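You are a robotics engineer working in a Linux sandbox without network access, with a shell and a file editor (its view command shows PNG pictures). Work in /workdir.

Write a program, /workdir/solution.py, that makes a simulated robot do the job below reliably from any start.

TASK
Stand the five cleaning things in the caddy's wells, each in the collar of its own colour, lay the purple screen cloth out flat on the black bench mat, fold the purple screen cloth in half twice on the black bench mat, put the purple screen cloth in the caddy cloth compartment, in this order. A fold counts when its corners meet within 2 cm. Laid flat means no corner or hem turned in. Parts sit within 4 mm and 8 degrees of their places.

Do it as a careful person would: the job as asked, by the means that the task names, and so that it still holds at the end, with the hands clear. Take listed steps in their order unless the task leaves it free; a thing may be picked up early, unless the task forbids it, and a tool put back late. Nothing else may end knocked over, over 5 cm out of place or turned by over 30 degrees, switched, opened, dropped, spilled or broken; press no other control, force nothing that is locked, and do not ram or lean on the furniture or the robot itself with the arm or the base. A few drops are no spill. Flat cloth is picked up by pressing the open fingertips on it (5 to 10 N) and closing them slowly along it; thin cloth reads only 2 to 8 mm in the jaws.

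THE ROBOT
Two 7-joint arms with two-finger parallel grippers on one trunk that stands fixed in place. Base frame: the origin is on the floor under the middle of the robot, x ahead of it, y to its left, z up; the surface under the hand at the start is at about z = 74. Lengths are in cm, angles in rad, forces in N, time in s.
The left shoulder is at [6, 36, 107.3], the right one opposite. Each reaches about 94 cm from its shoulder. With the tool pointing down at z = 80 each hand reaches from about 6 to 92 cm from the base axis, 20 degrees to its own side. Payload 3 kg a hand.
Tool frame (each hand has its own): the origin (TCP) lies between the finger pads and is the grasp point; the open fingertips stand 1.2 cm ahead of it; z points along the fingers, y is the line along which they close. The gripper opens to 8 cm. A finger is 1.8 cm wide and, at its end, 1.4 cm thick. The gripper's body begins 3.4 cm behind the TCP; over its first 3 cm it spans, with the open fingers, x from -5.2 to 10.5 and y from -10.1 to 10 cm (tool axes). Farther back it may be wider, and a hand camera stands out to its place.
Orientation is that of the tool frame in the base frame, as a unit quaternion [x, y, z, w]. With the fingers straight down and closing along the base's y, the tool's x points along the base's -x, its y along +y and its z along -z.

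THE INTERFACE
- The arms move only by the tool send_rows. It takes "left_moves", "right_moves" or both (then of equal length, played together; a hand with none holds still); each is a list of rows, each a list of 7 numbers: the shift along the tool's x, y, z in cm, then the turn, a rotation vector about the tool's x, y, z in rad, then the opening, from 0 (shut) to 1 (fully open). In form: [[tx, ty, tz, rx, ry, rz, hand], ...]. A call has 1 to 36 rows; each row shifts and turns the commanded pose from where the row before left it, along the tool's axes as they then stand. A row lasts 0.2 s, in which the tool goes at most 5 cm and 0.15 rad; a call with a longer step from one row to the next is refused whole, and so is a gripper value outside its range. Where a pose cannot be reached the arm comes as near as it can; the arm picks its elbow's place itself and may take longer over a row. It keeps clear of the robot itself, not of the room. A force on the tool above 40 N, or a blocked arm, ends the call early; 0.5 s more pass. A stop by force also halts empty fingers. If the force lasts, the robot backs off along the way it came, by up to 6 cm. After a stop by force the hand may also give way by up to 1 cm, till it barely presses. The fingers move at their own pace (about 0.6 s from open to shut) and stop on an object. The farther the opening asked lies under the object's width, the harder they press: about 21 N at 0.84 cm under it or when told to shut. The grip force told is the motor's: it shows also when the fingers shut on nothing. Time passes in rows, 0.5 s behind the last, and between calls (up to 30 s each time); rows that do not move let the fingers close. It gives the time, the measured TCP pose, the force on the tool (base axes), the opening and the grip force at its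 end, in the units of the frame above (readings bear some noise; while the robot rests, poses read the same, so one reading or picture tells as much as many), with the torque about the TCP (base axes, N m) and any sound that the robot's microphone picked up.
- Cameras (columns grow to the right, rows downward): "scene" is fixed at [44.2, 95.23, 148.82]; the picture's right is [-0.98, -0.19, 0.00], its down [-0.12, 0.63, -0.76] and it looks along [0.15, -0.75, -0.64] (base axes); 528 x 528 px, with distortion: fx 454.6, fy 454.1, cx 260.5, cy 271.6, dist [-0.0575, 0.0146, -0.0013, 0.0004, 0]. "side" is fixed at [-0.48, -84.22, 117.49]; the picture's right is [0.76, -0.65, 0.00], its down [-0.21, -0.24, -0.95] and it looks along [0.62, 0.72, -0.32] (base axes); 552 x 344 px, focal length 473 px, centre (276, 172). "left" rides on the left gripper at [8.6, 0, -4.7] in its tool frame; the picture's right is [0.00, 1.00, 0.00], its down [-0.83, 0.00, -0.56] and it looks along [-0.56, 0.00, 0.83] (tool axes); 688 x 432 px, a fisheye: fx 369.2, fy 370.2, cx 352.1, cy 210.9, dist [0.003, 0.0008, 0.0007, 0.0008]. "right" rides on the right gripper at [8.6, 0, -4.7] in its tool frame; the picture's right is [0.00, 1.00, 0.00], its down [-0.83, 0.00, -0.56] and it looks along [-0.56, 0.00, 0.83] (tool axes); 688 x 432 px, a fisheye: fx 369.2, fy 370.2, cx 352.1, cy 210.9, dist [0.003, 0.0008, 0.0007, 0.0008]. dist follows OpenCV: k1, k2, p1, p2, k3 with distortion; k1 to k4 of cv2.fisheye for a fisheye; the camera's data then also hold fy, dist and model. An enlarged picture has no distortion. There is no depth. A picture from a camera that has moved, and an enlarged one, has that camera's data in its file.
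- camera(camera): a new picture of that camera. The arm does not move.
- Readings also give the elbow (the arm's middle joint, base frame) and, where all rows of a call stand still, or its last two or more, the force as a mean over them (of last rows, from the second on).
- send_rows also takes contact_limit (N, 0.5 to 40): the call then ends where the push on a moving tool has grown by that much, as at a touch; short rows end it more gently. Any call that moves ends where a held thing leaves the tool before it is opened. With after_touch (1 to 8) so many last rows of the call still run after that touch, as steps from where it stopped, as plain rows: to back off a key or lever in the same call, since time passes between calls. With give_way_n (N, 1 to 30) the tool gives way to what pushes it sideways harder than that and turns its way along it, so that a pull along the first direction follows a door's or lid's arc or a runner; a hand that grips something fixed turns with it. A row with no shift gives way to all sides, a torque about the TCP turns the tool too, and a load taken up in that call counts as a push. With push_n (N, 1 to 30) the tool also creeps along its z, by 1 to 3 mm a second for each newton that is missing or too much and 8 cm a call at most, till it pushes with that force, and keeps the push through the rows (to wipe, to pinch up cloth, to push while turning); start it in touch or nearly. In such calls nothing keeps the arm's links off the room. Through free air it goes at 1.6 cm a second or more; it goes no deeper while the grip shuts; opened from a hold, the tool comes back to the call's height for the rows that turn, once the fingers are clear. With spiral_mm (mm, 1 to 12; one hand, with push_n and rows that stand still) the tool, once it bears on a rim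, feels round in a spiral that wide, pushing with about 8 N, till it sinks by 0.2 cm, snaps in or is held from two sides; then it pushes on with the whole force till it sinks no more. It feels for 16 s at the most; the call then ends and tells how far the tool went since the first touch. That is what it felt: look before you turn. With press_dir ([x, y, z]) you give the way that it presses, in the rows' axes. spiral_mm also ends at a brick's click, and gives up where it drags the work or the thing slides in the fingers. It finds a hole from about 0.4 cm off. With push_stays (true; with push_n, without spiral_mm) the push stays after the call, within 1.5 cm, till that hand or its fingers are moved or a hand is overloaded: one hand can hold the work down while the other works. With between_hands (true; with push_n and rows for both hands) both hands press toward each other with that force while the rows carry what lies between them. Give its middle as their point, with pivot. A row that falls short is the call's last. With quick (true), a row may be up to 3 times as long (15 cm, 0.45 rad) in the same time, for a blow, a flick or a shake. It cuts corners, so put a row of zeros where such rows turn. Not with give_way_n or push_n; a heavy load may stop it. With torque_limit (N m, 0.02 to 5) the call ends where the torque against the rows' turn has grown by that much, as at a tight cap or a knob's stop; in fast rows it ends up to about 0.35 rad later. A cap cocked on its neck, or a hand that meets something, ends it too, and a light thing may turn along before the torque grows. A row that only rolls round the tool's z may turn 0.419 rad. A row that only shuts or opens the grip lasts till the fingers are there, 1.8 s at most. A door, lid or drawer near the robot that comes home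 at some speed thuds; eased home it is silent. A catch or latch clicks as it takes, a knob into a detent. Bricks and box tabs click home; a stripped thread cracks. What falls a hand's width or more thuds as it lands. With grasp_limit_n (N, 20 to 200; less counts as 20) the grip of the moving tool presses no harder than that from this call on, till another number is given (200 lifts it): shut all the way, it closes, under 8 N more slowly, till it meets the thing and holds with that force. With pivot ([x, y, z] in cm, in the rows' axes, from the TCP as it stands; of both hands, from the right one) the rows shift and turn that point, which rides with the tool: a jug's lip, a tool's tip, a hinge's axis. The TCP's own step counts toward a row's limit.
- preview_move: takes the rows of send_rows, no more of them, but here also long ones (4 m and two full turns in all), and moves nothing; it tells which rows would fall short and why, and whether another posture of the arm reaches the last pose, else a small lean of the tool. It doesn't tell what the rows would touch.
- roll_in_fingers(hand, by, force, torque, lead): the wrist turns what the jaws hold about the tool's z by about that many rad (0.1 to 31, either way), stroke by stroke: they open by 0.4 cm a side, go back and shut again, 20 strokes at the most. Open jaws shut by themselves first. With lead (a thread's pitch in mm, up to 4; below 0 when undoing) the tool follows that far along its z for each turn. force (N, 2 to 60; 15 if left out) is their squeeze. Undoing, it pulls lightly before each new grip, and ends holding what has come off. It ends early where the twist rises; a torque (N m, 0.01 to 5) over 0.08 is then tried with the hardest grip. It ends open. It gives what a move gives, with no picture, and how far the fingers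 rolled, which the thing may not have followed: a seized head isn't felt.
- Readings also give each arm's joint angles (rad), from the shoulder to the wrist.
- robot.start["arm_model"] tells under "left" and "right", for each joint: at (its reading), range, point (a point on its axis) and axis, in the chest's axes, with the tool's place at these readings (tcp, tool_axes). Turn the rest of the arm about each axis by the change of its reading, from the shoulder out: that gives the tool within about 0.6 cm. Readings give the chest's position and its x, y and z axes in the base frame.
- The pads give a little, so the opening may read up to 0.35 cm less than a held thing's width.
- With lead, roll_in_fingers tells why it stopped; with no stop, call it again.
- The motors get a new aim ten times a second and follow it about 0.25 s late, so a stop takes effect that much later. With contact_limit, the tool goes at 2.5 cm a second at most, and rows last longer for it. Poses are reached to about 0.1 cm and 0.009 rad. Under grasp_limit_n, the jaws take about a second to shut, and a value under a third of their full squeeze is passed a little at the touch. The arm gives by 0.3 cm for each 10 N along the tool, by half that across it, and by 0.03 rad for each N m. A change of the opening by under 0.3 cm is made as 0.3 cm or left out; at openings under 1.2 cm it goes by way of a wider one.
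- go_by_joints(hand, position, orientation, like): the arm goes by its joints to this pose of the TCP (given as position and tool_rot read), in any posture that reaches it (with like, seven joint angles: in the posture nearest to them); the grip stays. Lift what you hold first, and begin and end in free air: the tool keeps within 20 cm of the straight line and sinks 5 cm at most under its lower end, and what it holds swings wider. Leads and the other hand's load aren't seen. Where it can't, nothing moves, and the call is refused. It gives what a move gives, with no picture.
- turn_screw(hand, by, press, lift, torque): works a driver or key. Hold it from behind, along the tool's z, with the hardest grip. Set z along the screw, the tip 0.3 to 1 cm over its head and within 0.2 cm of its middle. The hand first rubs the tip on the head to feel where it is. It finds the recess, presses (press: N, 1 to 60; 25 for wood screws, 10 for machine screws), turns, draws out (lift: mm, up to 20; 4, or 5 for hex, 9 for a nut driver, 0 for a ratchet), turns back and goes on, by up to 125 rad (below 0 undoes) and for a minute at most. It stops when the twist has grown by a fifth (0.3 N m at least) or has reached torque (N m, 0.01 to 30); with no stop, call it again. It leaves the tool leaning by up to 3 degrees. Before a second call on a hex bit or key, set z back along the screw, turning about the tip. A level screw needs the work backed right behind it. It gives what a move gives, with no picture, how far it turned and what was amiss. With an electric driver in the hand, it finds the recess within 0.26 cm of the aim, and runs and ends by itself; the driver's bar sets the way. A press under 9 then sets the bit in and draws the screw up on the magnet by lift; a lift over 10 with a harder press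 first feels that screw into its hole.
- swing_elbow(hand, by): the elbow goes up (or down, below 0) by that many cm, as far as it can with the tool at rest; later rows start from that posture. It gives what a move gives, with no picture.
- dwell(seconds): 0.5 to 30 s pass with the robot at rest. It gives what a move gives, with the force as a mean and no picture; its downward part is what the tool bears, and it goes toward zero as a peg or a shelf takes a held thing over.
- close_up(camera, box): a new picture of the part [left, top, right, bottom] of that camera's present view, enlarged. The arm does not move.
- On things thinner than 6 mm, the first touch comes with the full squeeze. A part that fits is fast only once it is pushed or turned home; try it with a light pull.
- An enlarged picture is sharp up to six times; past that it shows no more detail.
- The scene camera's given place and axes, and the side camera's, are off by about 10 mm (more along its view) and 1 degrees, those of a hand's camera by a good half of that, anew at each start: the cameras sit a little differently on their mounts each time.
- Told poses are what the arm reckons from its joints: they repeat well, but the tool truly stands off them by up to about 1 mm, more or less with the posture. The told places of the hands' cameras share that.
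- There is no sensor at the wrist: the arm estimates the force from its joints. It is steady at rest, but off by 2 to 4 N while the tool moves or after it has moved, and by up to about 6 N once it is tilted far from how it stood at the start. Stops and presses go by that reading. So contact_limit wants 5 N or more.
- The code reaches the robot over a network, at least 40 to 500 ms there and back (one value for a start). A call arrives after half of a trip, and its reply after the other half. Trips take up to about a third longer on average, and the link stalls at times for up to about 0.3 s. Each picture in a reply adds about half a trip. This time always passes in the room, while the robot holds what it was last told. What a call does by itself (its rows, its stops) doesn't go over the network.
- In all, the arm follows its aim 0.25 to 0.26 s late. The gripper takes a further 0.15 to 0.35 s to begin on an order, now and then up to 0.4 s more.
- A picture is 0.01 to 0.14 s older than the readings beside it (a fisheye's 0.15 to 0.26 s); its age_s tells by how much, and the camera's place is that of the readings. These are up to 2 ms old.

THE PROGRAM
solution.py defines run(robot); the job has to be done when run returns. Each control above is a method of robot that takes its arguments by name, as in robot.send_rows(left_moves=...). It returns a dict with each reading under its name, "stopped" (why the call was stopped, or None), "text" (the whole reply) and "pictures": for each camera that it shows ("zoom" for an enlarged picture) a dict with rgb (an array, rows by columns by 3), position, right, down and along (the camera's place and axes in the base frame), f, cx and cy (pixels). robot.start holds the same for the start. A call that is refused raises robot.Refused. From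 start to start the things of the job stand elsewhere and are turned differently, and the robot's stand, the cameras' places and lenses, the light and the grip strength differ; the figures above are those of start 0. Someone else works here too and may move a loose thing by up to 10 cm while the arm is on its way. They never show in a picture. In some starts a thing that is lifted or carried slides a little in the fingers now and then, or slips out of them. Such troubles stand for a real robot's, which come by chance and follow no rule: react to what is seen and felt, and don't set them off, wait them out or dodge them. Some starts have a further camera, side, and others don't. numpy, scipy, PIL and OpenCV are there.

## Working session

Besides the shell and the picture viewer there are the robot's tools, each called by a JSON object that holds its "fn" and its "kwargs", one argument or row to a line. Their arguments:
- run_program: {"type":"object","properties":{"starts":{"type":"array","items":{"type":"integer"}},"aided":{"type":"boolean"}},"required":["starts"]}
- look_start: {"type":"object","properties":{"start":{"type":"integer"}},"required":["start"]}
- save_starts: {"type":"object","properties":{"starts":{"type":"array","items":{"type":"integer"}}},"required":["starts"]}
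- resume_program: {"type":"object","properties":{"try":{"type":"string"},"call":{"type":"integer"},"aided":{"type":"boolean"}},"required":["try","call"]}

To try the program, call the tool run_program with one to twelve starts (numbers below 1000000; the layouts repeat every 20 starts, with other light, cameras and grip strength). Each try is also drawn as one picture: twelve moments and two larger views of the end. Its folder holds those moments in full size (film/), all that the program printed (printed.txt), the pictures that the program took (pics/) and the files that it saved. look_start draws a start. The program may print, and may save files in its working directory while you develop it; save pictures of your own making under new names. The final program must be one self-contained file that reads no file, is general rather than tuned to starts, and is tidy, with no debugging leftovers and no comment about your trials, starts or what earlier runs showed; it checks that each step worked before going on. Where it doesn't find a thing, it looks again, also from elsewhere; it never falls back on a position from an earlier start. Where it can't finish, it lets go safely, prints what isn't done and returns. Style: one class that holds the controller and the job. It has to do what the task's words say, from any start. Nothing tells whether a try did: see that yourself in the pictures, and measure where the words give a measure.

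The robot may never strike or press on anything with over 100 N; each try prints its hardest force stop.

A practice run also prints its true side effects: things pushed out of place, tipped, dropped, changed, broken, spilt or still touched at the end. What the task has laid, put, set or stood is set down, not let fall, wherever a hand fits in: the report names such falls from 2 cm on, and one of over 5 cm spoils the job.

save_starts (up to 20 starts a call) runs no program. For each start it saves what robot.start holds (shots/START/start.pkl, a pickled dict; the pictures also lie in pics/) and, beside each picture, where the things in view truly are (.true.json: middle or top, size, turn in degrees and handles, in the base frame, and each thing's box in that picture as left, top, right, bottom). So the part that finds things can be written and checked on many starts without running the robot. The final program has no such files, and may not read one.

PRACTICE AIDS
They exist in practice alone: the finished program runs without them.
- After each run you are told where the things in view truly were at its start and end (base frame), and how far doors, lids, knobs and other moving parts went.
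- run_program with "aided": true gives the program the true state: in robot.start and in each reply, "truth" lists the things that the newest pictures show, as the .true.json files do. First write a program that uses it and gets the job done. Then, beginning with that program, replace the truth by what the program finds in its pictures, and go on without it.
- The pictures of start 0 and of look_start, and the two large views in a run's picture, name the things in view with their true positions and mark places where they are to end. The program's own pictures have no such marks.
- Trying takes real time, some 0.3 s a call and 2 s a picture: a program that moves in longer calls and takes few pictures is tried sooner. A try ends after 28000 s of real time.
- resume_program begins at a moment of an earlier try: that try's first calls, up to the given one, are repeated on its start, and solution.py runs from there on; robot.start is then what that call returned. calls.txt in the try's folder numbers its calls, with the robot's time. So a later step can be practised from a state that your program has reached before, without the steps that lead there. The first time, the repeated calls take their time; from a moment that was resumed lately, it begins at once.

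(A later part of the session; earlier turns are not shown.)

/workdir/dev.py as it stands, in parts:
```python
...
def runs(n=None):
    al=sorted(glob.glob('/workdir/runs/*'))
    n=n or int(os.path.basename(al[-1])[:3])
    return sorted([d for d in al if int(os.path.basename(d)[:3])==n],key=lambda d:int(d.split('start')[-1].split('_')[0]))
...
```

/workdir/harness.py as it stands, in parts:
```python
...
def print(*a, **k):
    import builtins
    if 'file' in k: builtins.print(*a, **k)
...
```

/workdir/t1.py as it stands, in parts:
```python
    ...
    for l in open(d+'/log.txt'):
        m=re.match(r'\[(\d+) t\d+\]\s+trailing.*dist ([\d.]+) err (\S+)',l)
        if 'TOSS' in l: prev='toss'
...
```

{"fn": "run_program", "kwargs": {
  "starts": [0,1,2,3,4,5,6,8,9,10,12,13],
  "aided": true
}}

```text
start 0: the program ran to its end; ended at 721 s after 276 calls; force stops 0; side effects: sc cloth is still touched; picture: runs/048_start0/film.png
truly, at the start (base frame, cm): blue screen spray middle [46.2, -47.1, 79.5], turned -112.0 degrees; red screen brush middle [45.6, 38.8, 78.5], turned -114.0 degrees; green polish jar middle [47.3, 32.2, 76.9], turned 23.0 degrees; yellow swab tube middle [47.9, -37.4, 78.0], turned 66.0 degrees; orange dust blower middle [80.0, -42.7, 79.2], turned -68.0 degrees; purple screen cloth middle [64.8, -40.8, 76.1], its own corners [[56.8, -34.7, 76.5], [64.1, -39.6, 74.1], [70.8, -41.8, 74.1], [63.9, -32.5, 74.1]], 19% lying open; black bench mat top [66.5, -4.0, 74.0], turned -90.0 degrees; caddy cloth compartment top [62.6, 38.5, 74.5], turned 90.0 degrees; screen care caddy middle [65.2, 38.5, 75.5], turned -90.0 degrees
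truly, at the end (base frame, cm): blue screen spray middle [46.2, -47.1, 79.5], turned -112.0 degrees; red screen brush middle [45.6, 38.8, 78.5], turned -114.0 degrees; green polish jar middle [47.3, 32.2, 76.9], turned 23.0 degrees; yellow swab tube middle [47.9, -37.4, 78.0], turned 66.0 degrees; orange dust blower middle [80.0, -42.7, 79.2], turned -68.0 degrees; purple screen cloth middle [58.7, 0.6, 75.8], its own corners [[60.4, -8.8, 77.6], [66.3, 9.0, 74.8], [69.1, -5.9, 74.1], [57.5, -8.1, 74.1]], 29% lying open; black bench mat top [66.5, -4.0, 74.0], turned -90.0 degrees; caddy cloth compartment top [62.6, 38.5, 74.5], turned 90.0 degrees; backlight pan middle [63.5, -4.0, 45.3], turned -90.0 degrees; grey replacement remote middle [53.7, 60.5, 74.9], turned 2.0 degrees; screen care caddy middle [65.2, 38.5, 75.5], turned -90.0 degrees; green job board middle [70.7, -4.0, 44.0], turned -90.0 degrees; green feed bar middle [46.9, 9.0, 45.7], turned 0.0 degrees; short light strip middle [63.9, 15.4, 45.6], turned 0.0 degrees; short light strip middle [63.9, 20.0, 45.6], turned -180.0 degrees

start 1: the program ran to its end; ended at 720 s after 305 calls; force stops 0; side effects: none; picture: runs/048_start1/film.png
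truly, at the start (base frame, cm): blue screen spray middle [52.9, -37.1, 79.5], turned 47.0 degrees; red screen brush middle [52.3, 38.4, 78.5], turned -95.0 degrees; green polish jar middle [54.9, 53.0, 76.9], turned -134.0 degrees; yellow swab tube middle [50.2, -42.6, 78.0], turned 51.0 degrees; orange dust blower middle [78.0, -52.9, 79.2], turned 18.0 degrees; purple screen cloth middle [65.9, -50.5, 76.0], its own corners [[61.2, -40.0, 76.0], [65.8, -48.4, 74.1], [73.6, -52.0, 74.1], [67.4, -43.0, 74.5]], 21% lying open; black bench mat top [71.5, -4.0, 74.0], turned -90.0 degrees; caddy cloth compartment top [67.6, 38.5, 74.5], turned 90.0 degrees; screen care caddy middle [70.2, 38.5, 75.5], turned -90.0 degrees
truly, at the end (base frame, cm): blue screen spray middle [52.9, -37.1, 79.5], turned 47.0 degrees; red screen brush middle [52.3, 38.4, 78.5], turned -95.0 degrees; green polish jar middle [54.9, 53.0, 76.9], turned -134.0 degrees; yellow swab tube middle [50.2, -42.6, 78.0], turned 51.0 degrees; orange dust blower middle [78.0, -52.9, 79.2], turned 18.0 degrees; purple screen cloth middle [66.5, -1.4, 74.2], its own corners [[82.1, 14.2, 74.6], [81.0, -14.5, 75.6], [51.1, -17.6, 74.1], [50.6, 13.8, 74.1]], 96% lying open; black bench mat top [71.5, -4.0, 74.0], turned -90.0 degrees; caddy cloth compartment top [67.6, 38.5, 74.5], turned 90.0 degrees; grey replacement remote middle [58.7, 60.5, 74.9], turned 2.0 degrees; screen care caddy middle [70.2, 38.5, 75.5], turned -90.0 degrees

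start 2: the program ran to its end; ended at 721 s after 316 calls; force stops 0; side effects: sc cloth is still touched; picture: runs/048_start2/film.png
truly, at the start (base frame, cm): blue screen spray middle [50.7, -37.6, 79.5], turned -101.0 degrees; red screen brush middle [47.1, 37.7, 78.5], turned -71.0 degrees; green polish jar middle [51.1, 57.5, 76.9], turned -166.0 degrees; yellow swab tube middle [52.6, -44.4, 78.0], turned 46.0 degrees; orange dust blower middle [86.7, -31.6, 79.2], turned -87.0 degrees; purple screen cloth middle [60.8, -35.6, 76.1], its own corners [[55.7, -24.7, 75.7], [60.4, -33.3, 74.1], [66.3, -41.8, 74.1], [66.5, -28.1, 74.2]], 23% lying open; black bench mat top [66.4, 1.0, 74.0], turned -90.0 degrees; caddy cloth compartment top [62.6, 43.5, 74.5], turned 90.0 degrees; screen care caddy middle [65.2, 43.5, 75.5], turned -90.0 degrees
truly, at the end (base frame, cm): blue screen spray middle [46.5, -43.1, 75.6], turned -37.0 degrees; red screen brush middle [47.1, 37.7, 78.5], turned -71.0 degrees; green polish jar middle [51.1, 57.5, 76.9], turned -166.0 degrees; yellow swab tube middle [52.6, -44.5, 78.0], turned 46.0 degrees; orange dust blower middle [86.7, -31.6, 79.2], turned -87.0 degrees; purple screen cloth middle [57.5, -28.9, 75.1], its own corners [[49.9, -21.5, 74.1], [58.9, -13.0, 74.1], [56.6, -24.4, 75.7], [57.1, -44.4, 74.7]], 46% lying open; black bench mat top [66.4, 1.0, 74.0], turned -90.0 degrees; caddy cloth compartment top [62.6, 43.5, 74.5], turned 90.0 degrees; green signal board middle [58.2, -74.0, 76.3], turned 0.0 degrees; screen care caddy middle [65.2, 43.5, 75.5], turned -90.0 degrees; slim speaker middle [73.2, -78.5, 75.2], turned -87.0 degrees; brown supply board middle [58.2, -83.0,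 76.8], turned 0.0 degrees; grey replacement remote middle [53.7, 65.5, 74.9], turned 2.0 degrees

start 3: the program ran to its end; ended at 721 s after 377 calls; force stops 15, the hardest at 40 N; side effects: none; picture: runs/048_start3/film.png
truly, at the start (base frame, cm): blue screen spray middle [52.3, -22.3, 79.5], turned 48.0 degrees; red screen brush middle [54.4, 56.0, 78.5], turned -82.0 degrees; green polish jar middle [53.0, 45.2, 76.9], turned -123.0 degrees; yellow swab tube middle [55.7, -29.6, 78.0], turned 136.0 degrees; orange dust blower middle [80.6, -28.7, 79.2], turned 29.0 degrees; purple screen cloth middle [70.9, -33.5, 75.9], its own corners [[67.1, -23.6, 76.6], [70.9, -31.4, 74.1], [77.2, -35.2, 74.1], [69.5, -25.7, 77.5]], 21% lying open; black bench mat top [71.4, 11.0, 74.0], turned -90.0 degrees; caddy cloth compartment top [67.6, 53.5, 74.5], turned 90.0 degrees; screen care caddy middle [70.2, 53.5, 75.5], turned -90.0 degrees
truly, at the end (base frame, cm): blue screen spray middle [52.3, -22.3, 79.5], turned 48.0 degrees; red screen brush middle [54.4, 56.0, 78.5], turned -82.0 degrees; green polish jar middle [53.0, 45.2, 76.9], turned -123.0 degrees; yellow swab tube middle [55.7, -29.6, 78.0], turned 136.0 degrees; orange dust blower middle [80.6, -28.7, 79.2], turned 29.0 degrees; purple screen cloth middle [63.5, -14.0, 75.4], its own corners [[57.3, -23.2, 74.1], [78.5, -19.5, 76.0], [54.9, -18.7, 74.1], [57.1, -3.1, 74.1]], 34% lying open; black bench mat top [71.4, 11.0, 74.0], turned -90.0 degrees; caddy cloth compartment top [67.6, 53.5, 74.5], turned 90.0 degrees; screen care caddy middle [70.2, 53.5, 75.5], turned -90.0 degrees; green signal board middle [63.2, -64.0, 76.3], turned 0.0 degrees

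start 4: the program ran to its end; ended at 720 s after 295 calls; force stops 0; side effects: none; picture: runs/048_start4/film.png
truly, at the start (base frame, cm): blue screen spray middle [47.2, -37.8, 79.5], turned 33.0 degrees; red screen brush middle [49.3, 45.6, 78.5], turned -85.0 degrees; green polish jar middle [47.4, 37.2, 76.9], turned -100.0 degrees; yellow swab tube middle [44.9, -48.3, 78.0], turned 116.0 degrees; orange dust blower middle [91.5, -34.7, 79.2], turned 56.0 degrees; purple screen cloth middle [66.6, -43.5, 76.2], its own corners [[62.6, -32.7, 76.5], [68.1, -41.2, 74.1], [72.1, -45.5, 74.2], [63.6, -36.0, 78.2]], 18% lying open; black bench mat top [66.4, 1.0, 74.0], turned -90.0 degrees; caddy cloth compartment top [62.6, 43.5, 74.5], turned 90.0 degrees; screen care caddy middle [65.2, 43.5, 75.5], turned -90.0 degrees
truly, at the end (base frame, cm): blue screen spray middle [47.2, -37.8, 79.5], turned 33.0 degrees; red screen brush middle [49.3, 45.6, 78.5], turned -85.0 degrees; green polish jar middle [47.4, 37.2, 76.9], turned -100.0 degrees; yellow swab tube middle [44.9, -48.3, 78.0], turned 116.0 degrees; orange dust blower middle [91.5, -34.7, 79.2], turned 56.0 degrees; purple screen cloth middle [56.2, -30.9, 75.3], its own corners [[55.8, -41.6, 76.6], [58.4, -21.4, 77.8], [56.7, -15.7, 74.1], [47.5, -24.7, 74.1]], 33% lying open; black bench mat top [66.4, 1.0, 74.0], turned -90.0 degrees; caddy cloth compartment top [62.6, 43.5, 74.5], turned 90.0 degrees; screen care caddy middle [65.2, 43.5, 75.5], turned -90.0 degrees; grey replacement remote middle [53.7, 65.5, 74.9], turned 2.0 degrees

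start 5: the program ran to its end; ended at 720 s after 311 calls; force stops 1, the hardest at 40 N; side effects: none; picture: runs/048_start5/film.png
truly, at the start (base frame, cm): blue screen spray middle [42.6, -49.8, 79.5], turned 140.0 degrees; red screen brush middle [40.3, 33.4, 78.5], turned -108.0 degrees; green polish jar middle [41.0, 24.0, 76.9], turned 14.0 degrees; yellow swab tube middle [48.1, -45.1, 78.0], turned -30.0 degrees; orange dust blower middle [79.8, -52.2, 79.2], turned -153.0 degrees; purple screen cloth middle [58.5, -49.2, 75.9], its own corners [[55.4, -37.4, 77.5], [58.3, -46.9, 74.1], [64.1, -52.7, 74.2], [60.7, -40.8, 75.2]], 23% lying open; black bench mat top [61.5, -9.0, 74.0], turned -90.0 degrees; caddy cloth compartment top [57.6, 33.5, 74.5], turned 90.0 degrees; screen care caddy middle [60.2, 33.5, 75.5], turned -90.0 degrees
truly, at the end (base frame, cm): blue screen spray middle [42.6, -49.8, 79.5], turned 140.0 degrees; red screen brush middle [40.3, 33.4, 78.5], turned -108.0 degrees; green polish jar middle [41.0, 24.0, 76.9], turned 14.0 degrees; yellow swab tube middle [46.0, -47.9, 75.1], turned -15.0 degrees; orange dust blower middle [79.8, -52.2, 79.2], turned -153.0 degrees; purple screen cloth middle [50.7, -2.7, 74.4], its own corners [[43.4, -10.4, 74.4], [43.4, -10.8, 74.6], [45.1, -10.3, 74.4], [42.9, -7.1, 74.2]], 26% lying open; black bench mat top [61.5, -9.0, 74.0], turned -90.0 degrees; caddy cloth compartment top [57.6, 33.5, 74.5], turned 90.0 degrees; screen care caddy middle [60.2, 33.5, 75.5], turned -90.0 degrees; green job board middle [65.7, -9.0, 44.0], turned -90.0 degrees; green feed bar middle [41.9, 4.0, 45.7], turned 0.0 degrees

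start 6: the program ran to its end; ended at 721 s after 313 calls; force stops 0; side effects: none; picture: runs/048_start6/film.png
truly, at the start (base frame, cm): blue screen spray middle [41.9, -36.0, 79.5], turned -177.0 degrees; red screen brush middle [41.7, 42.8, 78.5], turned -81.0 degrees; green polish jar middle [38.6, 28.2, 76.9], turned -177.0 degrees; yellow swab tube middle [40.5, -48.4, 78.0], turned 146.0 degrees; orange dust blower middle [89.0, -40.8, 79.2], turned -153.0 degrees; purple screen cloth middle [59.6, -49.7, 75.7], its own corners [[55.7, -39.7, 76.6], [58.5, -48.1, 74.1], [64.8, -50.8, 74.1], [61.3, -42.2, 74.4]], 22% lying open; black bench mat top [61.5, -4.0, 74.0], turned -90.0 degrees; caddy cloth compartment top [57.6, 38.5, 74.5], turned 90.0 degrees; screen care caddy middle [60.2, 38.5, 75.5], turned -90.0 degrees
truly, at the end (base frame, cm): blue screen spray middle [41.9, -36.0, 79.5], turned -177.0 degrees; red screen brush middle [41.7, 42.8, 78.5], turned -81.0 degrees; green polish jar middle [38.6, 28.2, 76.9], turned -177.0 degrees; yellow swab tube middle [40.5, -48.4, 78.0], turned 146.0 degrees; orange dust blower middle [89.0, -40.8, 79.2], turned -153.0 degrees; purple screen cloth middle [52.0, 0.1, 74.3], its own corners [[45.0, -7.1, 74.1], [44.0, -7.2, 74.1], [44.2, -7.3, 74.2], [46.0, -7.5, 74.3]], 26% lying open; black bench mat top [61.5, -4.0, 74.0], turned -90.0 degrees; caddy cloth compartment top [57.6, 38.5, 74.5], turned 90.0 degrees; screen care caddy middle [60.2, 38.5, 75.5], turned -90.0 degrees; grey replacement remote middle [48.7, 60.5, 74.9], turned 2.0 degrees; red tape gun middle [56.0, 71.1, 76.9], turned 0.0 degrees

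start 8: the program ran to its end; ended at 721 s after 335 calls; force stops 0; side effects: none; picture: runs/048_start8/film.png
truly, at the start (base frame, cm): blue screen spray middle [45.0, -40.4, 79.5], turned 75.0 degrees; red screen brush middle [44.3, 36.8, 78.5], turned -84.0 degrees; green polish jar middle [48.6, 53.1, 76.9], turned 142.0 degrees; yellow swab tube middle [40.5, -45.1, 78.0], turned 85.0 degrees; orange dust blower middle [71.6, -41.3, 79.2], turned 130.0 degrees; purple screen cloth middle [60.8, -41.1, 76.2], its own corners [[52.2, -34.9, 76.1], [59.9, -39.4, 74.1], [68.0, -42.3, 74.1], [59.4, -32.7, 74.7]], 20% lying open; black bench mat top [61.5, -4.0, 74.0], turned -90.0 degrees; caddy cloth compartment top [57.6, 38.5, 74.5], turned 90.0 degrees; screen care caddy middle [60.2, 38.5, 75.5], turned -90.0 degrees
truly, at the end (base frame, cm): blue screen spray middle [45.0, -40.4, 79.5], turned 75.0 degrees; red screen brush middle [44.3, 36.8, 78.5], turned -84.0 degrees; green polish jar middle [48.6, 53.1, 76.9], turned 142.0 degrees; yellow swab tube middle [40.5, -45.1, 78.0], turned 85.0 degrees; orange dust blower middle [71.6, -41.3, 79.2], turned 130.0 degrees; purple screen cloth middle [56.5, 35.8, 75.3], its own corners [[61.9, 29.1, 79.0], [61.5, 30.0, 78.8], [60.2, 29.4, 79.2], [61.0, 31.2, 75.9]], 24% lying open; black bench mat top [61.5, -4.0, 74.0], turned -90.0 degrees; caddy cloth compartment top [57.6, 38.5, 74.5], turned 90.0 degrees; screen care caddy middle [60.2, 38.5, 75.5], turned -90.0 degrees; grey replacement remote middle [48.7, 60.5, 74.9], turned 2.0 degrees; caddy leaflet middle [85.1, 38.6, 87.3], turned -89.0 degrees; red tape gun middle [56.0, 71.1, 76.9], turned 0.0 degrees; short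 light strip middle [58.9, 15.4, 45.6], turned 0.0 degrees; green feed bar middle [41.9, 9.0, 45.7], turned 0.0 degrees

start 9: the program ran to its end; ended at 721 s after 307 calls; force stops 5, the hardest at 40 N; side effects: none; picture: runs/048_start9/film.png
truly, at the start (base frame, cm): blue screen spray middle [36.8, -44.6, 79.5], turned 125.0 degrees; red screen brush middle [36.2, 27.3, 78.5], turned -118.0 degrees; green polish jar middle [36.5, 42.0, 76.9], turned 132.0 degrees; yellow swab tube middle [37.6, -55.0, 78.0], turned 137.0 degrees; orange dust blower middle [70.1, -44.0, 79.2], turned 25.0 degrees; purple screen cloth middle [54.7, -46.4, 76.6], its own corners [[47.6, -37.8, 75.5], [53.1, -46.2, 74.1], [62.5, -48.9, 74.2], [48.9, -40.2, 77.5]], 16% lying open; black bench mat top [56.4, -9.0, 74.0], turned -90.0 degrees; caddy cloth compartment top [52.6, 33.5, 74.5], turned 90.0 degrees
truly, at the end (base frame, cm): blue screen spray middle [36.8, -44.6, 79.5], turned 125.0 degrees; red screen brush middle [36.2, 27.3, 78.5], turned -118.0 degrees; green polish jar middle [36.5, 42.0, 76.9], turned 132.0 degrees; yellow swab tube middle [37.6, -55.0, 78.0], turned 137.0 degrees; orange dust blower middle [70.1, -44.0, 79.2], turned 25.0 degrees; purple screen cloth middle [64.1, -1.6, 75.1], its own corners [[48.7, -6.9, 74.1], [73.1, -15.1, 74.1], [57.1, 1.1, 74.3], [64.6, 11.4, 74.1]], 43% lying open; black bench mat top [56.4, -9.0, 74.0], turned -90.0 degrees; caddy cloth compartment top [52.6, 33.5, 74.5], turned 90.0 degrees; screen care caddy middle [55.2, 33.5, 75.5], turned -90.0 degrees; caddy leaflet middle [80.4, 38.4, 87.3], turned -90.0 degrees

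start 10: the program ran to its end; ended at 720 s after 321 calls; force stops 0; side effects: none; picture: runs/048_start10/film.png
truly, at the start (base frame, cm): blue screen spray middle [56.6, -24.3, 79.5], turned -117.0 degrees; red screen brush middle [52.0, 57.4, 78.5], turned -97.0 degrees; green polish jar middle [49.4, 46.8, 76.9], turned 10.0 degrees; yellow swab tube middle [58.4, -37.7, 78.0], turned 145.0 degrees; orange dust blower middle [80.7, -26.3, 79.2], turned -57.0 degrees; purple screen cloth middle [68.5, -34.3, 75.7], its own corners [[63.3, -23.6, 75.9], [67.3, -31.1, 74.1], [77.2, -40.3, 74.1], [71.5, -26.5, 74.2]], 25% lying open; black bench mat top [71.4, 11.0, 74.0], turned -90.0 degrees; caddy cloth compartment top [67.6, 53.5, 74.5], turned 90.0 degrees
truly, at the end (base frame, cm): blue screen spray middle [56.6, -24.3, 79.5], turned -117.0 degrees; red screen brush middle [52.0, 57.4, 78.5], turned -97.0 degrees; green polish jar middle [49.4, 46.8, 76.9], turned 10.0 degrees; yellow swab tube middle [58.3, -38.3, 78.0], turned 144.0 degrees; orange dust blower middle [80.7, -26.3, 79.2], turned -55.0 degrees; purple screen cloth middle [61.2, 2.6, 74.4], its own corners [[56.1, -5.4, 74.6], [54.4, -4.1, 74.1], [53.7, -5.8, 74.1], [53.8, -4.7, 75.1]], 27% lying open; black bench mat top [71.4, 11.0, 74.0], turned -90.0 degrees; caddy cloth compartment top [67.6, 53.5, 74.5], turned 90.0 degrees; green signal board middle [63.2, -64.0, 76.3], turned 0.0 degrees

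start 12: the program ran to its end; ended at 721 s after 271 calls; force stops 0; side effects: sc cloth is still touched; picture: runs/048_start12/film.png
truly, at the start (base frame, cm): blue screen spray middle [50.5, -32.3, 79.5], turned -37.0 degrees; red screen brush middle [52.2, 50.2, 78.5], turned -118.0 degrees; green polish jar middle [52.8, 41.5, 76.9], turned -129.0 degrees; yellow swab tube middle [53.7, -40.5, 78.0], turned -47.0 degrees; orange dust blower middle [83.8, -28.2, 79.2], turned -92.0 degrees; purple screen cloth middle [65.6, -31.5, 76.0], its own corners [[56.4, -25.1, 76.9], [63.9, -29.8, 74.1], [72.9, -33.0, 74.9], [62.2, -26.1, 76.9]], 24% lying open; black bench mat top [71.4, 6.0, 74.0], turned -90.0 degrees; caddy cloth compartment top [67.6, 48.5, 74.5], turned 90.0 degrees; screen care caddy middle [70.2, 48.5, 75.5], turned -90.0 degrees
truly, at the end (base frame, cm): blue screen spray middle [50.5, -32.3, 79.5], turned -37.0 degrees; red screen brush middle [52.2, 50.2, 78.5], turned -118.0 degrees; green polish jar middle [52.8, 41.5, 76.9], turned -129.0 degrees; yellow swab tube middle [53.7, -40.5, 78.0], turned -47.0 degrees; orange dust blower middle [83.8, -28.2, 79.2], turned -92.0 degrees; purple screen cloth middle [54.2, 2.7, 97.3], its own corners [[53.4, -13.1, 101.4], [49.3, 4.2, 86.8], [52.3, 21.3, 96.5], [56.1, 2.7, 84.5]], 18% lying open; black bench mat top [71.4, 6.0, 74.0], turned -90.0 degrees; caddy cloth compartment top [67.6, 48.5, 74.5], turned 90.0 degrees

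start 13: the program ran to its end; ended at 721 s after 298 calls; force stops 1, the hardest at 40 N; side effects: sc cloth is still touched; picture: runs/048_start13/film.png
truly, at the start (base frame, cm): blue screen spray middle [52.1, -57.9, 79.5], turned 126.0 degrees; red screen brush middle [46.4, 24.9, 78.5], turned -70.0 degrees; green polish jar middle [45.4, 40.0, 76.9], turned -111.0 degrees; yellow swab tube middle [47.2, -51.8, 78.0], turned -130.0 degrees; orange dust blower middle [88.9, -42.6, 79.2], turned 137.0 degrees; purple screen cloth middle [68.0, -51.6, 75.6], its own corners [[60.5, -41.6, 76.2], [65.9, -48.8, 74.1], [73.8, -53.1, 74.1], [68.6, -43.6, 74.1]], 26% lying open; black bench mat top [66.5, -9.0, 74.0], turned -90.0 degrees; caddy cloth compartment top [62.6, 33.5, 74.5], turned 90.0 degrees; screen care caddy middle [65.2, 33.5, 75.5], turned -90.0 degrees; caddy leaflet middle [89.7, 44.0, 87.3], turned -90.0 degrees
truly, at the end (base frame, cm): blue screen spray middle [52.1, -57.9, 79.5], turned 126.0 degrees; red screen brush middle [46.4, 24.9, 78.5], turned -70.0 degrees; green polish jar middle [45.4, 40.0, 76.9], turned -111.0 degrees; yellow swab tube middle [47.2, -51.8, 78.0], turned -130.0 degrees; orange dust blower middle [88.9, -42.6, 79.2], turned 137.0 degrees; purple screen cloth middle [50.2, -0.2, 97.3], its own corners [[54.3, -0.6, 82.3], [48.1, -18.0, 100.0], [47.3, -0.5, 87.3], [51.8, 17.5, 97.0]], 25% lying open; black bench mat top [66.5, -9.0, 74.0], turned -90.0 degrees; caddy cloth compartment top [62.6, 33.5, 74.5], turned 90.0 degrees; screen care caddy middle [65.2, 33.5, 75.5], turned -90.0 degrees
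```

```bash
cd /workdir && python3 seq.py 48
```

```text
start0 | 21:B0(0.19) toss 5/0.1 35/0.3 hold_across s38.0 25/0.1 hold_along s26.8 lay draw_back | 87:B0(0.85) 33/0.4 33/0.3 36/0.2 hold_across s38.7 26/0.6 hold_along s28.1 lay draw_back | 175:B0(0.97) smooth | 186:B1(0.98) tauten | 198:B1(0.98) fold_once | 214:B2(0.5)d2.0 fold_again | 239:B4(0.25)d2.2 | 244:B4(0.25)d2.2 stow | 256:B0(0.26) toss 9/3.3 END721
start1 | 21:B0(0.21) toss 7/0.3 37/0.4 pf hold_across s38.1 22/0.1 !reach_the_cloth | 80:B0(0.45) 36/0.4 hold_across s37.5 24/0.2 hold_along s24.2 lay draw_back | 140:B0(0.81) 35/0.2 pf !had_been_seen | 170:B0(0.34) toss 5/0.1 33/0.7 32/0.5 33/0.4 | 233:B0(0.37) LOST toss 6/0.5 36/0.3 hold_across s36.2 27/1.8 hold_along s28.6 lay draw_back END720
start2 | 21:B0(0.23) toss 15/0.4 pf 37/0.1 hold_across s37.4 28/0.3 hold_along s28.4 lay !not_lie_open | 93:B0(0.34) 25/0.2 pf 24/3.3 35/5.7 | 151:B0(0.29) 34/0.4 27/7.9 24/5.3 | 200:B0(0.3) 32/0.8 pf 38/0.2 hold_across s36.2 24/0.3 hold_along s23.1 lay draw_back | 282:B0(0.86) pf 34/1.9 END721
start3 | 21:B0(0.21) toss 8/0.3 38/0.5 hold_across LOST s40.0 !on_the_way | 61:B0(0.34) pf STOP40 !reach_the_cloth | 76:B0(0.34) pf !reach_the_cloth | 91:B0(0.34) pf STOP40 !reach_the_cloth | 106:B0(0.34) pf pf pf | 136:B0(0.34) pf STOP40 !reach_the_cloth | 151:B0(0.34) pf !reach_the_cloth | 166:B0(0.34) pf STOP40 !reach_the_cloth | 181:B0(0.34) pf STOP40 !reach_the_cloth | 196:B0(0.34) pf pf STOP40 !reach_the_cloth | 220:B0(0.34) pf STOP40 !reach_the_cloth | 235:B0(0.34) pf STOP40 !reach_the_cloth | 250:B0(0.34) pf STOP40 !reach_the_cloth | 265:B0(0.34) pf STOP40 !reach_the_cloth | 280:B0(0.34) pf STOP40 !reach_the_cloth | 295:B0(0.34) pf STOP40 !reach_the_cloth | 310:B0(0.34) pf pf !reach_the_cloth | 334:B0(0.34) pf STOP40 !reach_the_cloth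 | 349:B0(0.34) pf STOP40 !reach_the_cloth | 364:B0(0.34) pf STOP40 !reach_the_cloth END721
start4 | 21:B0(0.18) toss 5/0.6 34/0.4 29/0.5 32/0.1 | 79:B0(0.38) 35/0.5 37/0.5 hold_across s36.1 21/0.3 !reach_the_cloth | 134:B0(0.48) 30/0.4 31/0.7 31/1.8 | 182:B0(0.38) LOST toss 7/2.9 35/0.4 28/0.5 34/0.4 | 246:B0(0.38) 23/0.4 33/0.4 29/0.3 END720
start5 | 21:B0(0.23) toss 9/0.4 STOP40 !on_the_way | 46:B0(0.42) 30/0.3 28/0.4 34/0.4 | 94:B0(0.37) 36/0.3 hold_across s35.2 25/0.3 !reach_the_cloth | 133:B0(0.48) 39/0.3 pf hold_across s38.3 26/0.1 hold_along s28.2 lay draw_back | 203:B1(0.98) smooth | 212:B1(0.98) tauten | 223:B1(0.98) fold_once | 239:B2(0.51)d1.0 fold_again | 268:B4(0.26)d3.7 | 273:B4(0.26)d3.7 pf !not_be_gripped | 286:B4(0.26)d3.7 | 291:B4(0.26)d3.7 pf !not_be_gripped | 303:B4(0.26)d3.9 | 308:B4(0.26)d3.9 END720
start6 | 21:B0(0.22) toss 11/0.4 38/0.3 hold_across s38.9 26/0.1 hold_along s26.5 lay draw_back | 87:B0(0.86) take_hem s28.4 lay draw_back | 123:B1(1.0) fold_once | 141:B2(0.5)d0.5 fold_again | 168:B4(0.26)d1.0 | 173:B4(0.26)d1.0 pf !not_be_gripped | 186:B4(0.27)d1.0 | 192:B4(0.27)d1.0 pf !not_be_gripped | 204:B4(0.27)d1.3 | 210:B4(0.27)d1.3 pf !not_be_gripped | 222:B4(0.27)d1.5 | 228:B4(0.27)d1.5 pf !not_be_gripped | 240:B4(0.27)d1.6 | 246:B4(0.27)d1.6 pf !not_be_gripped | 258:B4(0.27)d1.8 | 264:B4(0.27)d1.8 pf !not_be_gripped | 276:B4(0.27)d1.8 | 282:B4(0.27)d1.8 pf !not_be_gripped | 295:B4(0.27)d1.9 | 300:B4(0.27)d1.9 pf !not_be_gripped | 312:B4(0.26)d2.0 END721
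start8 | 21:B0(0.2) toss 7/0.4 pf 37/0.2 hold_across s37.9 30/0.6 hold_along s28.5 lay draw_back | 96:B0(0.99) smooth | 107:B1(0.99) fold_once | 123:B2(0.51)d1.5 fold_again | 149:B4(0.26)d1.9 | 154:B4(0.26)d1.9 pf !not_be_gripped | 167:B4(0.26)d1.8 | 173:B4(0.26)d1.8 pf !not_be_gripped | 185:B4(0.26)d1.9 | 191:B4(0.26)d1.9 stow | 206:B4(0.26)d1.9 | 212:B4(0.26)d1.9 pf !not_be_gripped | 224:B4(0.26)d2.0 | 230:B4(0.26)d2.0 pf !not_be_gripped | 243:B4(0.27)d2.1 | 248:B4(0.27)d2.1 pf !not_be_gripped | 260:B4(0.27)d2.1 | 265:B4(0.27)d2.1 pf !not_be_gripped | 278:B4(0.27)d2.2 | 284:B4(0.27)d2.2 pf !not_be_gripped | 296:B4(0.27)d2.3 | 302:B4(0.27)d2.3 pf !not_be_gripped | 314:B4(0.27)d2.3 | 320:B4(0.27)d2.3 stow | 332:B0(0.24) END721
start9 | 21:B0(0.16) toss 4/0.5 37/0.3 hold_across s39.8 STOP40 !on_the_way | 61:B0(0.52) 40/0.0 hold_across s36.6 STOP40 !on_the_way | 90:B0(0.51) 30/0.3 pf pf 22/4.3 29/0.1 | 156:B0(0.29) toss 5/0.6 38/0.3 hold_across s33.7 STOP40 !on_the_way | 203:B0(0.36) 39/0.2 hold_across s37.7 STOP40 !on_the_way | 234:B0(0.46) 35/0.3 hold_across s31.3 !by_opposite_corners | 265:B0(0.35) toss 4/0.6 37/0.2 hold_across s35.8 STOP40 !on_the_way END721
start10 | 21:B0(0.25) toss 6/0.4 39/0.4 hold_across s39.6 26/0.2 hold_along s26.0 lay draw_back | 88:B1(0.98) tauten | 99:B1(0.99) tauten | 110:B1(0.99) fold_once | 126:B2(0.51)d0.5 fold_again | 151:B4(0.26)d1.8 | 156:B4(0.26)d1.8 pf !not_be_gripped | 168:B4(0.27)d1.8 | 173:B4(0.27)d1.8 pf !not_be_gripped | 185:B4(0.27)d1.9 | 190:B4(0.27)d1.9 pf !not_be_gripped | 202:B4(0.27)d1.9 | 207:B4(0.27)d1.9 pf !not_be_gripped | 220:B4(0.27)d2.0 | 225:B4(0.27)d2.0 pf !not_be_gripped | 237:B4(0.27)d2.0 | 242:B4(0.27)d2.0 pf !not_be_gripped | 255:B4(0.27)d2.2 | 260:B4(0.27)d2.2 pf !not_be_gripped | 272:B4(0.27)d2.2 | 277:B4(0.27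)d2.2 pf !not_be_gripped | 290:B4(0.27)d2.3 | 295:B4(0.27)d2.3 pf !not_be_gripped | 307:B4(0.27)d2.4 | 312:B4(0.27)d2.4 pf !not_be_gripped END720
start12 | 24:B0(0.24) toss 6/0.3 36/0.4 hold_across s38.1 26/0.3 hold_along s25.1 lay draw_back | 93:B0(0.87) 36/0.3 hold_across s36.6 23/0.3 hold_along s21.6 !of_a_hem | 139:B0(0.22) toss 7/0.3 34/3.1 LOST pf LOST !on_the_way | 190:B0(0.24) toss 4/0.1 30/3.4 22/6.0 30/0.5 | 249:B0(0.31) 36/0.5 hold_across s33.2 END721
start13 | 21:B0(0.26) toss 16/0.4 37/0.5 hold_across s40.0 19/0.2 !corner_lay_free | 66:B0(0.46) 37/1.1 pf hold_across s39.3 25/0.2 hold_along s28.2 lay STOP40 draw_back | 135:B0(0.85) 37/0.2 hold_across s33.5 26/0.2 !reach_the_cloth | 176:B0(0.55) LOST pf 34/0.5 30/0.2 18/6.5 | 235:B0(0.24) toss 9/4.0 28/0.1 32/1.8 36/0.3 hold_across END721
```

```bash
cd /workdir; for s in 0 5 6 8 10; do echo "== $s $(head -1 runs/048_start$s/log.txt)"; grep -E 'LAY4|widths' runs/048_start$s/log.txt | head -6 | sed -E 's/\[([0-9]+) t[0-9]+\] +/\1 /'; done; echo; grep -h -B1 -A3 'shake 1' runs/048_start{0,1,4,5}/log.txt | grep -E 'shake 1|trailing' | sed -E 's/\[([0-9]+) t[0-9]+\] +/\1 /; s/, /,/g; s/trailing.*dist/->/; s/shake 1//' | head -44 | paste -sd' ' | cut -c1-2200; grep -h 'pinch FAILED' runs/048_start{6,10}/log.txt | head -3
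```

```text
== 0 [0 t0] TILT 0
214 LAY4 strip (-0.3 -0.6 0.2) (-0.5 31.3 -0.6) (0.3 30.1 0.8) max 31.9
229 LAY4 hung (1.3 -0.2 1.1) (-0.9 -0.3 -0.1) (-2.9 0.8 1.2) max 4.3
231 LAY4 held (0.6 0.4 0.1) (-0.2 -0.3 0.5) (1.0 0.9 1.8) max 2.2
231 widths 0.21 0.36
239 LAY4 box (0.6 0.4 0.1) (-0.2 -0.3 0.5) (0.9 0.9 1.8) max 2.2
244 LAY4 box (0.6 0.4 0.1) (-0.2 -0.3 0.5) (0.9 0.9 1.8) max 2.2
== 5 [0 t0] TILT 0.5
239 LAY4 strip (0.2 -0.1 0.0) (0.1 31.6 0.0) (0.5 30.8 0.4) max 31.7
255 LAY4 hung (1.4 1.1 0.5) (-0.2 -0.5 -0.2) (-1.1 0.8 1.0) max 2.6
258 LAY4 tilted (0.6 2.2 0.5) (-0.1 -0.2 -0.1) (-1.7 1.2 1.0) max 2.6
260 LAY4 held (-0.5 3.3 -0.2) (0.0 -0.4 0.1) (0.5 0.6 0.2) max 3.7
260 widths 0.2 0.23
268 LAY4 box (-0.5 3.3 -0.2) (0.0 -0.4 0.1) (0.6 0.5 0.1) max 3.7
== 6 [0 t0] TILT 0
141 LAY4 strip (0.2 0.5 0.1) (-0.2 31.6 0.0) (0.0 31.6 0.1) max 31.6
158 LAY4 hung (-0.3 0.8 1.0) (-0.4 0.6 0.1) (-1.8 1.0 0.9) max 2.2
160 LAY4 held (1.0 0.2 0.0) (0.2 -0.1 0.1) (0.5 0.3 0.2) max 1.0
160 widths 0.22 0.37
168 LAY4 box (1.0 0.2 0.0) (0.1 -0.1 0.0) (0.4 0.3 0.2) max 1.0
173 LAY4 box (1.0 0.2 0.0) (0.1 -0.1 0.0) (0.4 0.3 0.2) max 1.0
== 8 [0 t0] TILT 0
123 LAY4 strip (-0.1 -0.3 0.1) (0.1 31.3 0.0) (0.8 30.7 1.2) max 31.6
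139 LAY4 hung (0.8 0.3 0.0) (0.1 0.2 -0.4) (-1.3 1.1 1.0) max 2.5
141 LAY4 held (0.5 -0.2 -0.5) (-0.1 0.1 0.1) (0.7 1.0 0.9) max 1.9
141 widths 0.17 0.38
149 LAY4 box (0.4 -0.2 -0.5) (0.0 0.2 0.1) (0.7 1.1 0.9) max 1.9
154 LAY4 box (0.4 -0.2 -0.5) (0.0 0.2 0.1) (0.7 1.1 0.9) max 1.9
== 10 [0 t0] TILT 0
126 LAY4 strip (0.1 -0.4 0.3) (0.2 31.4 0.5) (0.2 30.9 0.6) max 31.8
141 LAY4 hung (0.6 1.2 0.6) (-1.1 0.8 0.1) (-0.7 1.8 0.6) max 2.0
143 LAY4 held (0.6 1.7 0.0) (0.0 0.9 0.8) (0.5 1.2 0.6) max 1.8
143 widths 0.18 0.4
151 LAY4 box (0.6 1.7 0.0) (0.0 0.9 0.9) (0.5 1.3 0.7) max 1.8
156 LAY4 box (0.6 1.7 0.0) (0.0 0.9 0.9) (0.5 1.3 0.7) max 1.8

26  [10,12,26,26] [10,12,26,26] 31 -> 4.7 err 0.1 40  [4,26,26,36] [4,26,26,36] 43 -> 35.4 err 0.3 97  [3,25,26,37] [3,25,26,37] 101 -> 33.0 err 0.4 113  [2,22,24,39] [2,22,24,39] 116 -> 33.3 err 0.3 128  [3,25,27,39] [3,25,27,40] 131 -> 35.5 err 0.2 267  [-4,12,15,22] [-5,12,15,22] 273 -> 8.8 err 3.3 26  [7,19,20,24] [7,19,20,24] 31 -> 7.0 err 0.3 40  [3,27,28,38] [3,26,28,38] 43 -> 37.3 err 0.4 89  [3,23,26,36] [3,23,26,37] 92 -> 36.5 err 0.4 150  [3,27,28,39] [3,27,28,39] 153 -> 35.3 err 0.2 180  [16,16,19,22] [16,16,20,22] 185 -> 4.7 err 0.1 194  [3,19,23,35] [3,19,23,35] 197 -> 33.3 err 0.7 209  [3,25,26,39] [3,25,26,39] 212 -> 32.1 err 0.5 224  [2,22,27,38] [2,23,27,38] 227 -> 32.6 err 0.4 244  [2,12,19,20] [2,12,20,20] 249 -> 5.8 err 0.5 258  [4,23,29,38] [4,23,29,38] 261 -> 36.5 err 0.3 26  [4,20,20,28] [4,19,20,28] 31 -> 4.7 err 0.6 40  [2,24,25,35] [2,24,26,35] 43 -> 33.7 err 0.4 55  [2,27,28,39] [3,27,28,39] 58 -> 28.9 err 0.5 70  [0,27,30,30] [0,28,30,30] 73 -> 31.9 err 0.1 89  [3,26,27,38] [3,26,27,38] 92 -> 34.8 err 0.5 104  [3,22,31,39] [3,22,31,39] 107 -> 36.7 err 0.5
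[182 t448] pinch FAILED ['left'] [4.0]
[200 t485] pinch FAILED ['left'] [3.96]
[218 t523] pinch FAILED ['left'] [4.0]
```

```bash
cd /workdir && python3 tv2.py 48 'BOX . .*open (0\.[89]|1\.0)' - 24 5.5 22.5
```

```text
(no output)
```

View /workdir/v/a.png

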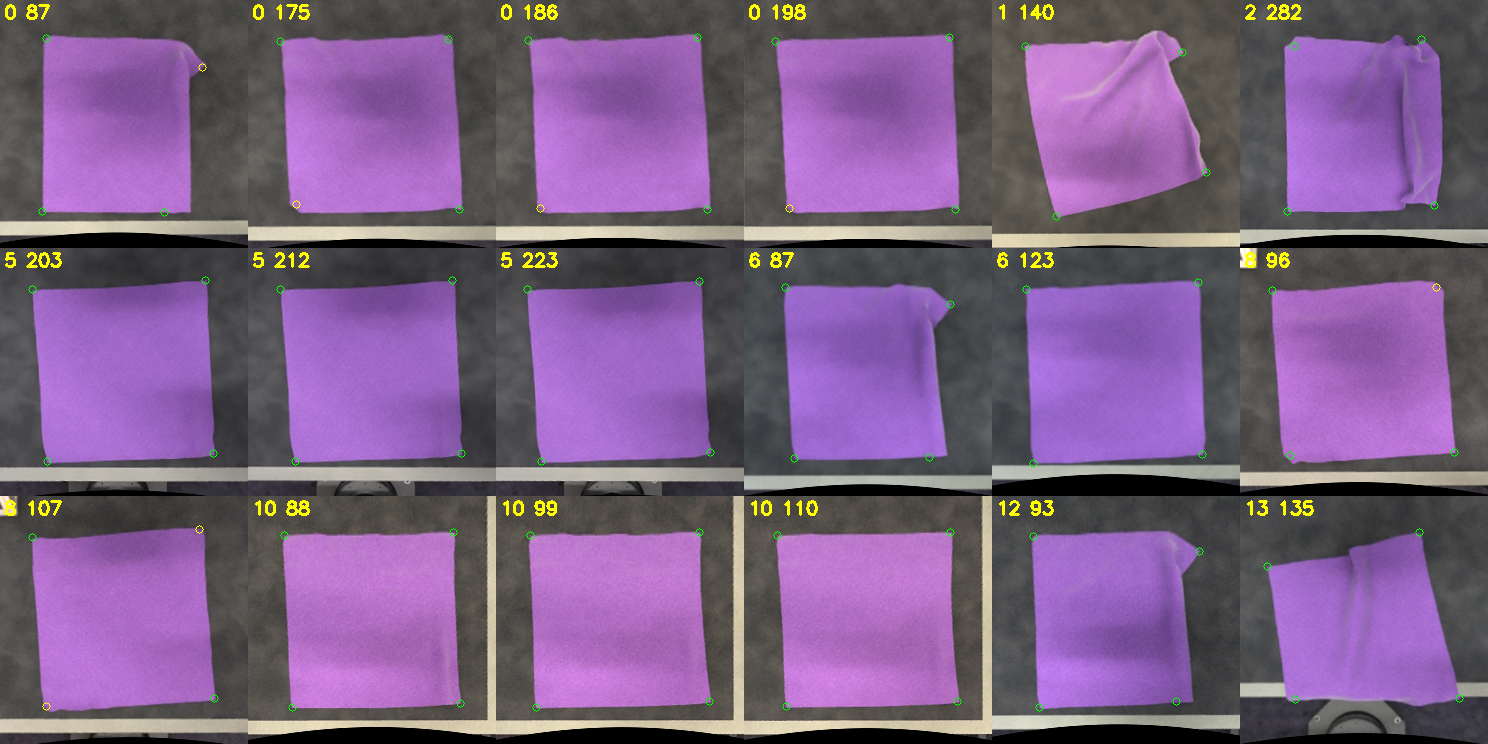

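```bash
cd /workdir && python3 - <<'E'
import dev,glob,os,re
for n in (47,48):
    t0=min(os.path.getmtime(f) for d in dev.runs(n) for f in glob.glob(d+'/*.pkl'))
    print(n,[(d.split('start')[-1],*(round((g(map(os.path.getmtime,glob.glob(d+'/*.pkl')))-t0)/60) for g in (min,max))) for d in dev.runs(n)])
E
grep -h 'BOX 4' runs/048_start{0,5,6,8,10}/log.txt | grep -o 'top [0-9.]*' | uniq -c | head -12 | paste -sd' '; grep -h -B4 'did not reach' runs/048_start{1,4,5,13}/log.txt | grep -E 'trailing|STOP|NOTE' | cut -c1-260; sed -n '/STOW/,+2p' runs/048_start8/log.txt | head -3 | cut -c1-150;  grep -B2 -m1 'on the way' runs/048_start5/log.txt | cut -c1-150; python3 tv2.py 48 'trailing.*dist (2[7-9]|3[0-4])' 0,1,4,5 12 5 25; cp v/a.png v/b.png; python3 tv2.py 48 'TROUBLE a hand did not' 1,4,5,13 6 5 25; python3 -c "
from PIL import Image
a,b=Image.open('v/b.png'),Image.open('v/a.png'); c=Image.new('RGB',(1500,a.height+b.height)); c.paste(a,(0,0)); c.paste(b,(0,a.height)); c.save('v/a.png')"
```

```text
47 [('0', 0, 42), ('1', 0, 40), ('2', 0, 44), ('3', 0, 36), ('4', 0, 41), ('5', 0, 43), ('6', 2, 28), ('8', 2, 41), ('9', 2, 41), ('10', 2, 40), ('12', 2, 40), ('13', 2, 41)]
48 [('0', 0, 31), ('1', 0, 36), ('2', 0, 37), ('3', 0, 15), ('4', 1, 36), ('5', 1, 30), ('6', 0, 24), ('8', 0, 24), ('9', 1, 37), ('10', 1, 23), ('12', 1, 31), ('13', 1, 36)]
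      2 top 76.3       2 top 76.4       4 top 76.6       4 top 75.9       4 top 76.0       9 top 76.1       2 top 75.6      10 top 75.7       2 top 75.8       2 top 76.2       4 top 76.5       2 top 77.3
[68 t147]   trailing [63.3, -3.6] 90 3.5 dist 22.4 err 0.1
[69 t148] NOTE ['left hand out of reach, approached as far as the arm can: row 3 (row 3: the arm would meet the other arm; short by 3.7 cm and 0.087 rad)']
[71 t150] NOTE ['left hand out of reach, approached as far as the arm can: row 1 (row 1: the arm would meet the other arm; short by 1.8 cm and 0.052 rad)']
[72 t151] NOTE ['left hand out of reach, approached as far as the arm can: row 1 (row 1: the arm would meet the other arm; short by 3.7 cm and 0.105 rad)']
[122 t294]   trailing [57.8, -5.3] 94 1.3 dist 20.9 err 0.3
[123 t296] NOTE ['left hand out of reach, approached as far as the arm can: row 3 (row 3: the arm would meet the other arm; short by 2.2 cm and 0.105 rad)']
[125 t298] NOTE ['left hand out of reach, approached as far as the arm can: row 1 (row 1: the arm would meet the other arm; short by 2.0 cm and 0.052 rad)']
[126 t299] NOTE ['left hand out of reach, approached as far as the arm can: row 1 (row 1: the arm would meet the other arm; short by 4.0 cm and 0.087 rad)']
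[121 t280]   trailing [49.0, -6.4] 91 1.0 dist 24.7 err 0.3
[122 t282] NOTE ['left hand out of reach, approached as far as the arm can: row 3 (row 3: the arm would meet the other arm; short by 1.1 cm and 0.052 rad)']
[124 t283] NOTE ['left hand out of reach, approached as far as the arm can: row 1 (row 1: the arm would meet the other arm; short by 1.9 cm and 0.052 rad)']
[125 t284] NOTE ['left hand out of reach, approached as far as the arm can: row 1 (row 1: the arm would meet the other arm; short by 3.9 cm and 0.105 rad)']
[164 t392]   trailing [53.5, -4.6] 96 1.2 dist 25.6 err 0.2
[165 t394] NOTE ['left hand out of reach, approached as far as the arm can: row 1 (row 1: the arm would meet the other arm; short by 2.0 cm and 0.105 rad)']
[167 t395] NOTE ['left hand out of reach, approached as far as the arm can: row 1 (row 1: the arm would meet the other arm; short by 1.8 cm and 0.052 rad)']
[168 t396] NOTE ['left hand out of reach, approached as far as the arm can: row 1 (row 1: the arm would meet the other arm; short by 3.8 cm and 0.105 rad)']
[201 t461] STOW done
[206 t469] BOX 4 at [51.5, 0.5] size [16.8, 16.5] fill 0.93 gaps [0.3, 0.5, 1.4, 0.6] | open 0.26 top 75.7 d [0.2, 0.7, 0.8, 1.6, 1.7, 1.9] z 75.4
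[206 t469]   LAY4 box (0.4 -0.2 -0.5) (0.0 0.2 0.1) (1.2 0.9 0.8) max 1.9
[40 t77]   shake 1 [2, 27, 27, 38] [2, 27, 27, 39]
[41 t82] STOP stopped in row 25 (right hand): the force on the tool passed its limit at 40 N (the readings are from after the stop); the command
[41 t82] TROUBLE the cloth was lost on the way
```

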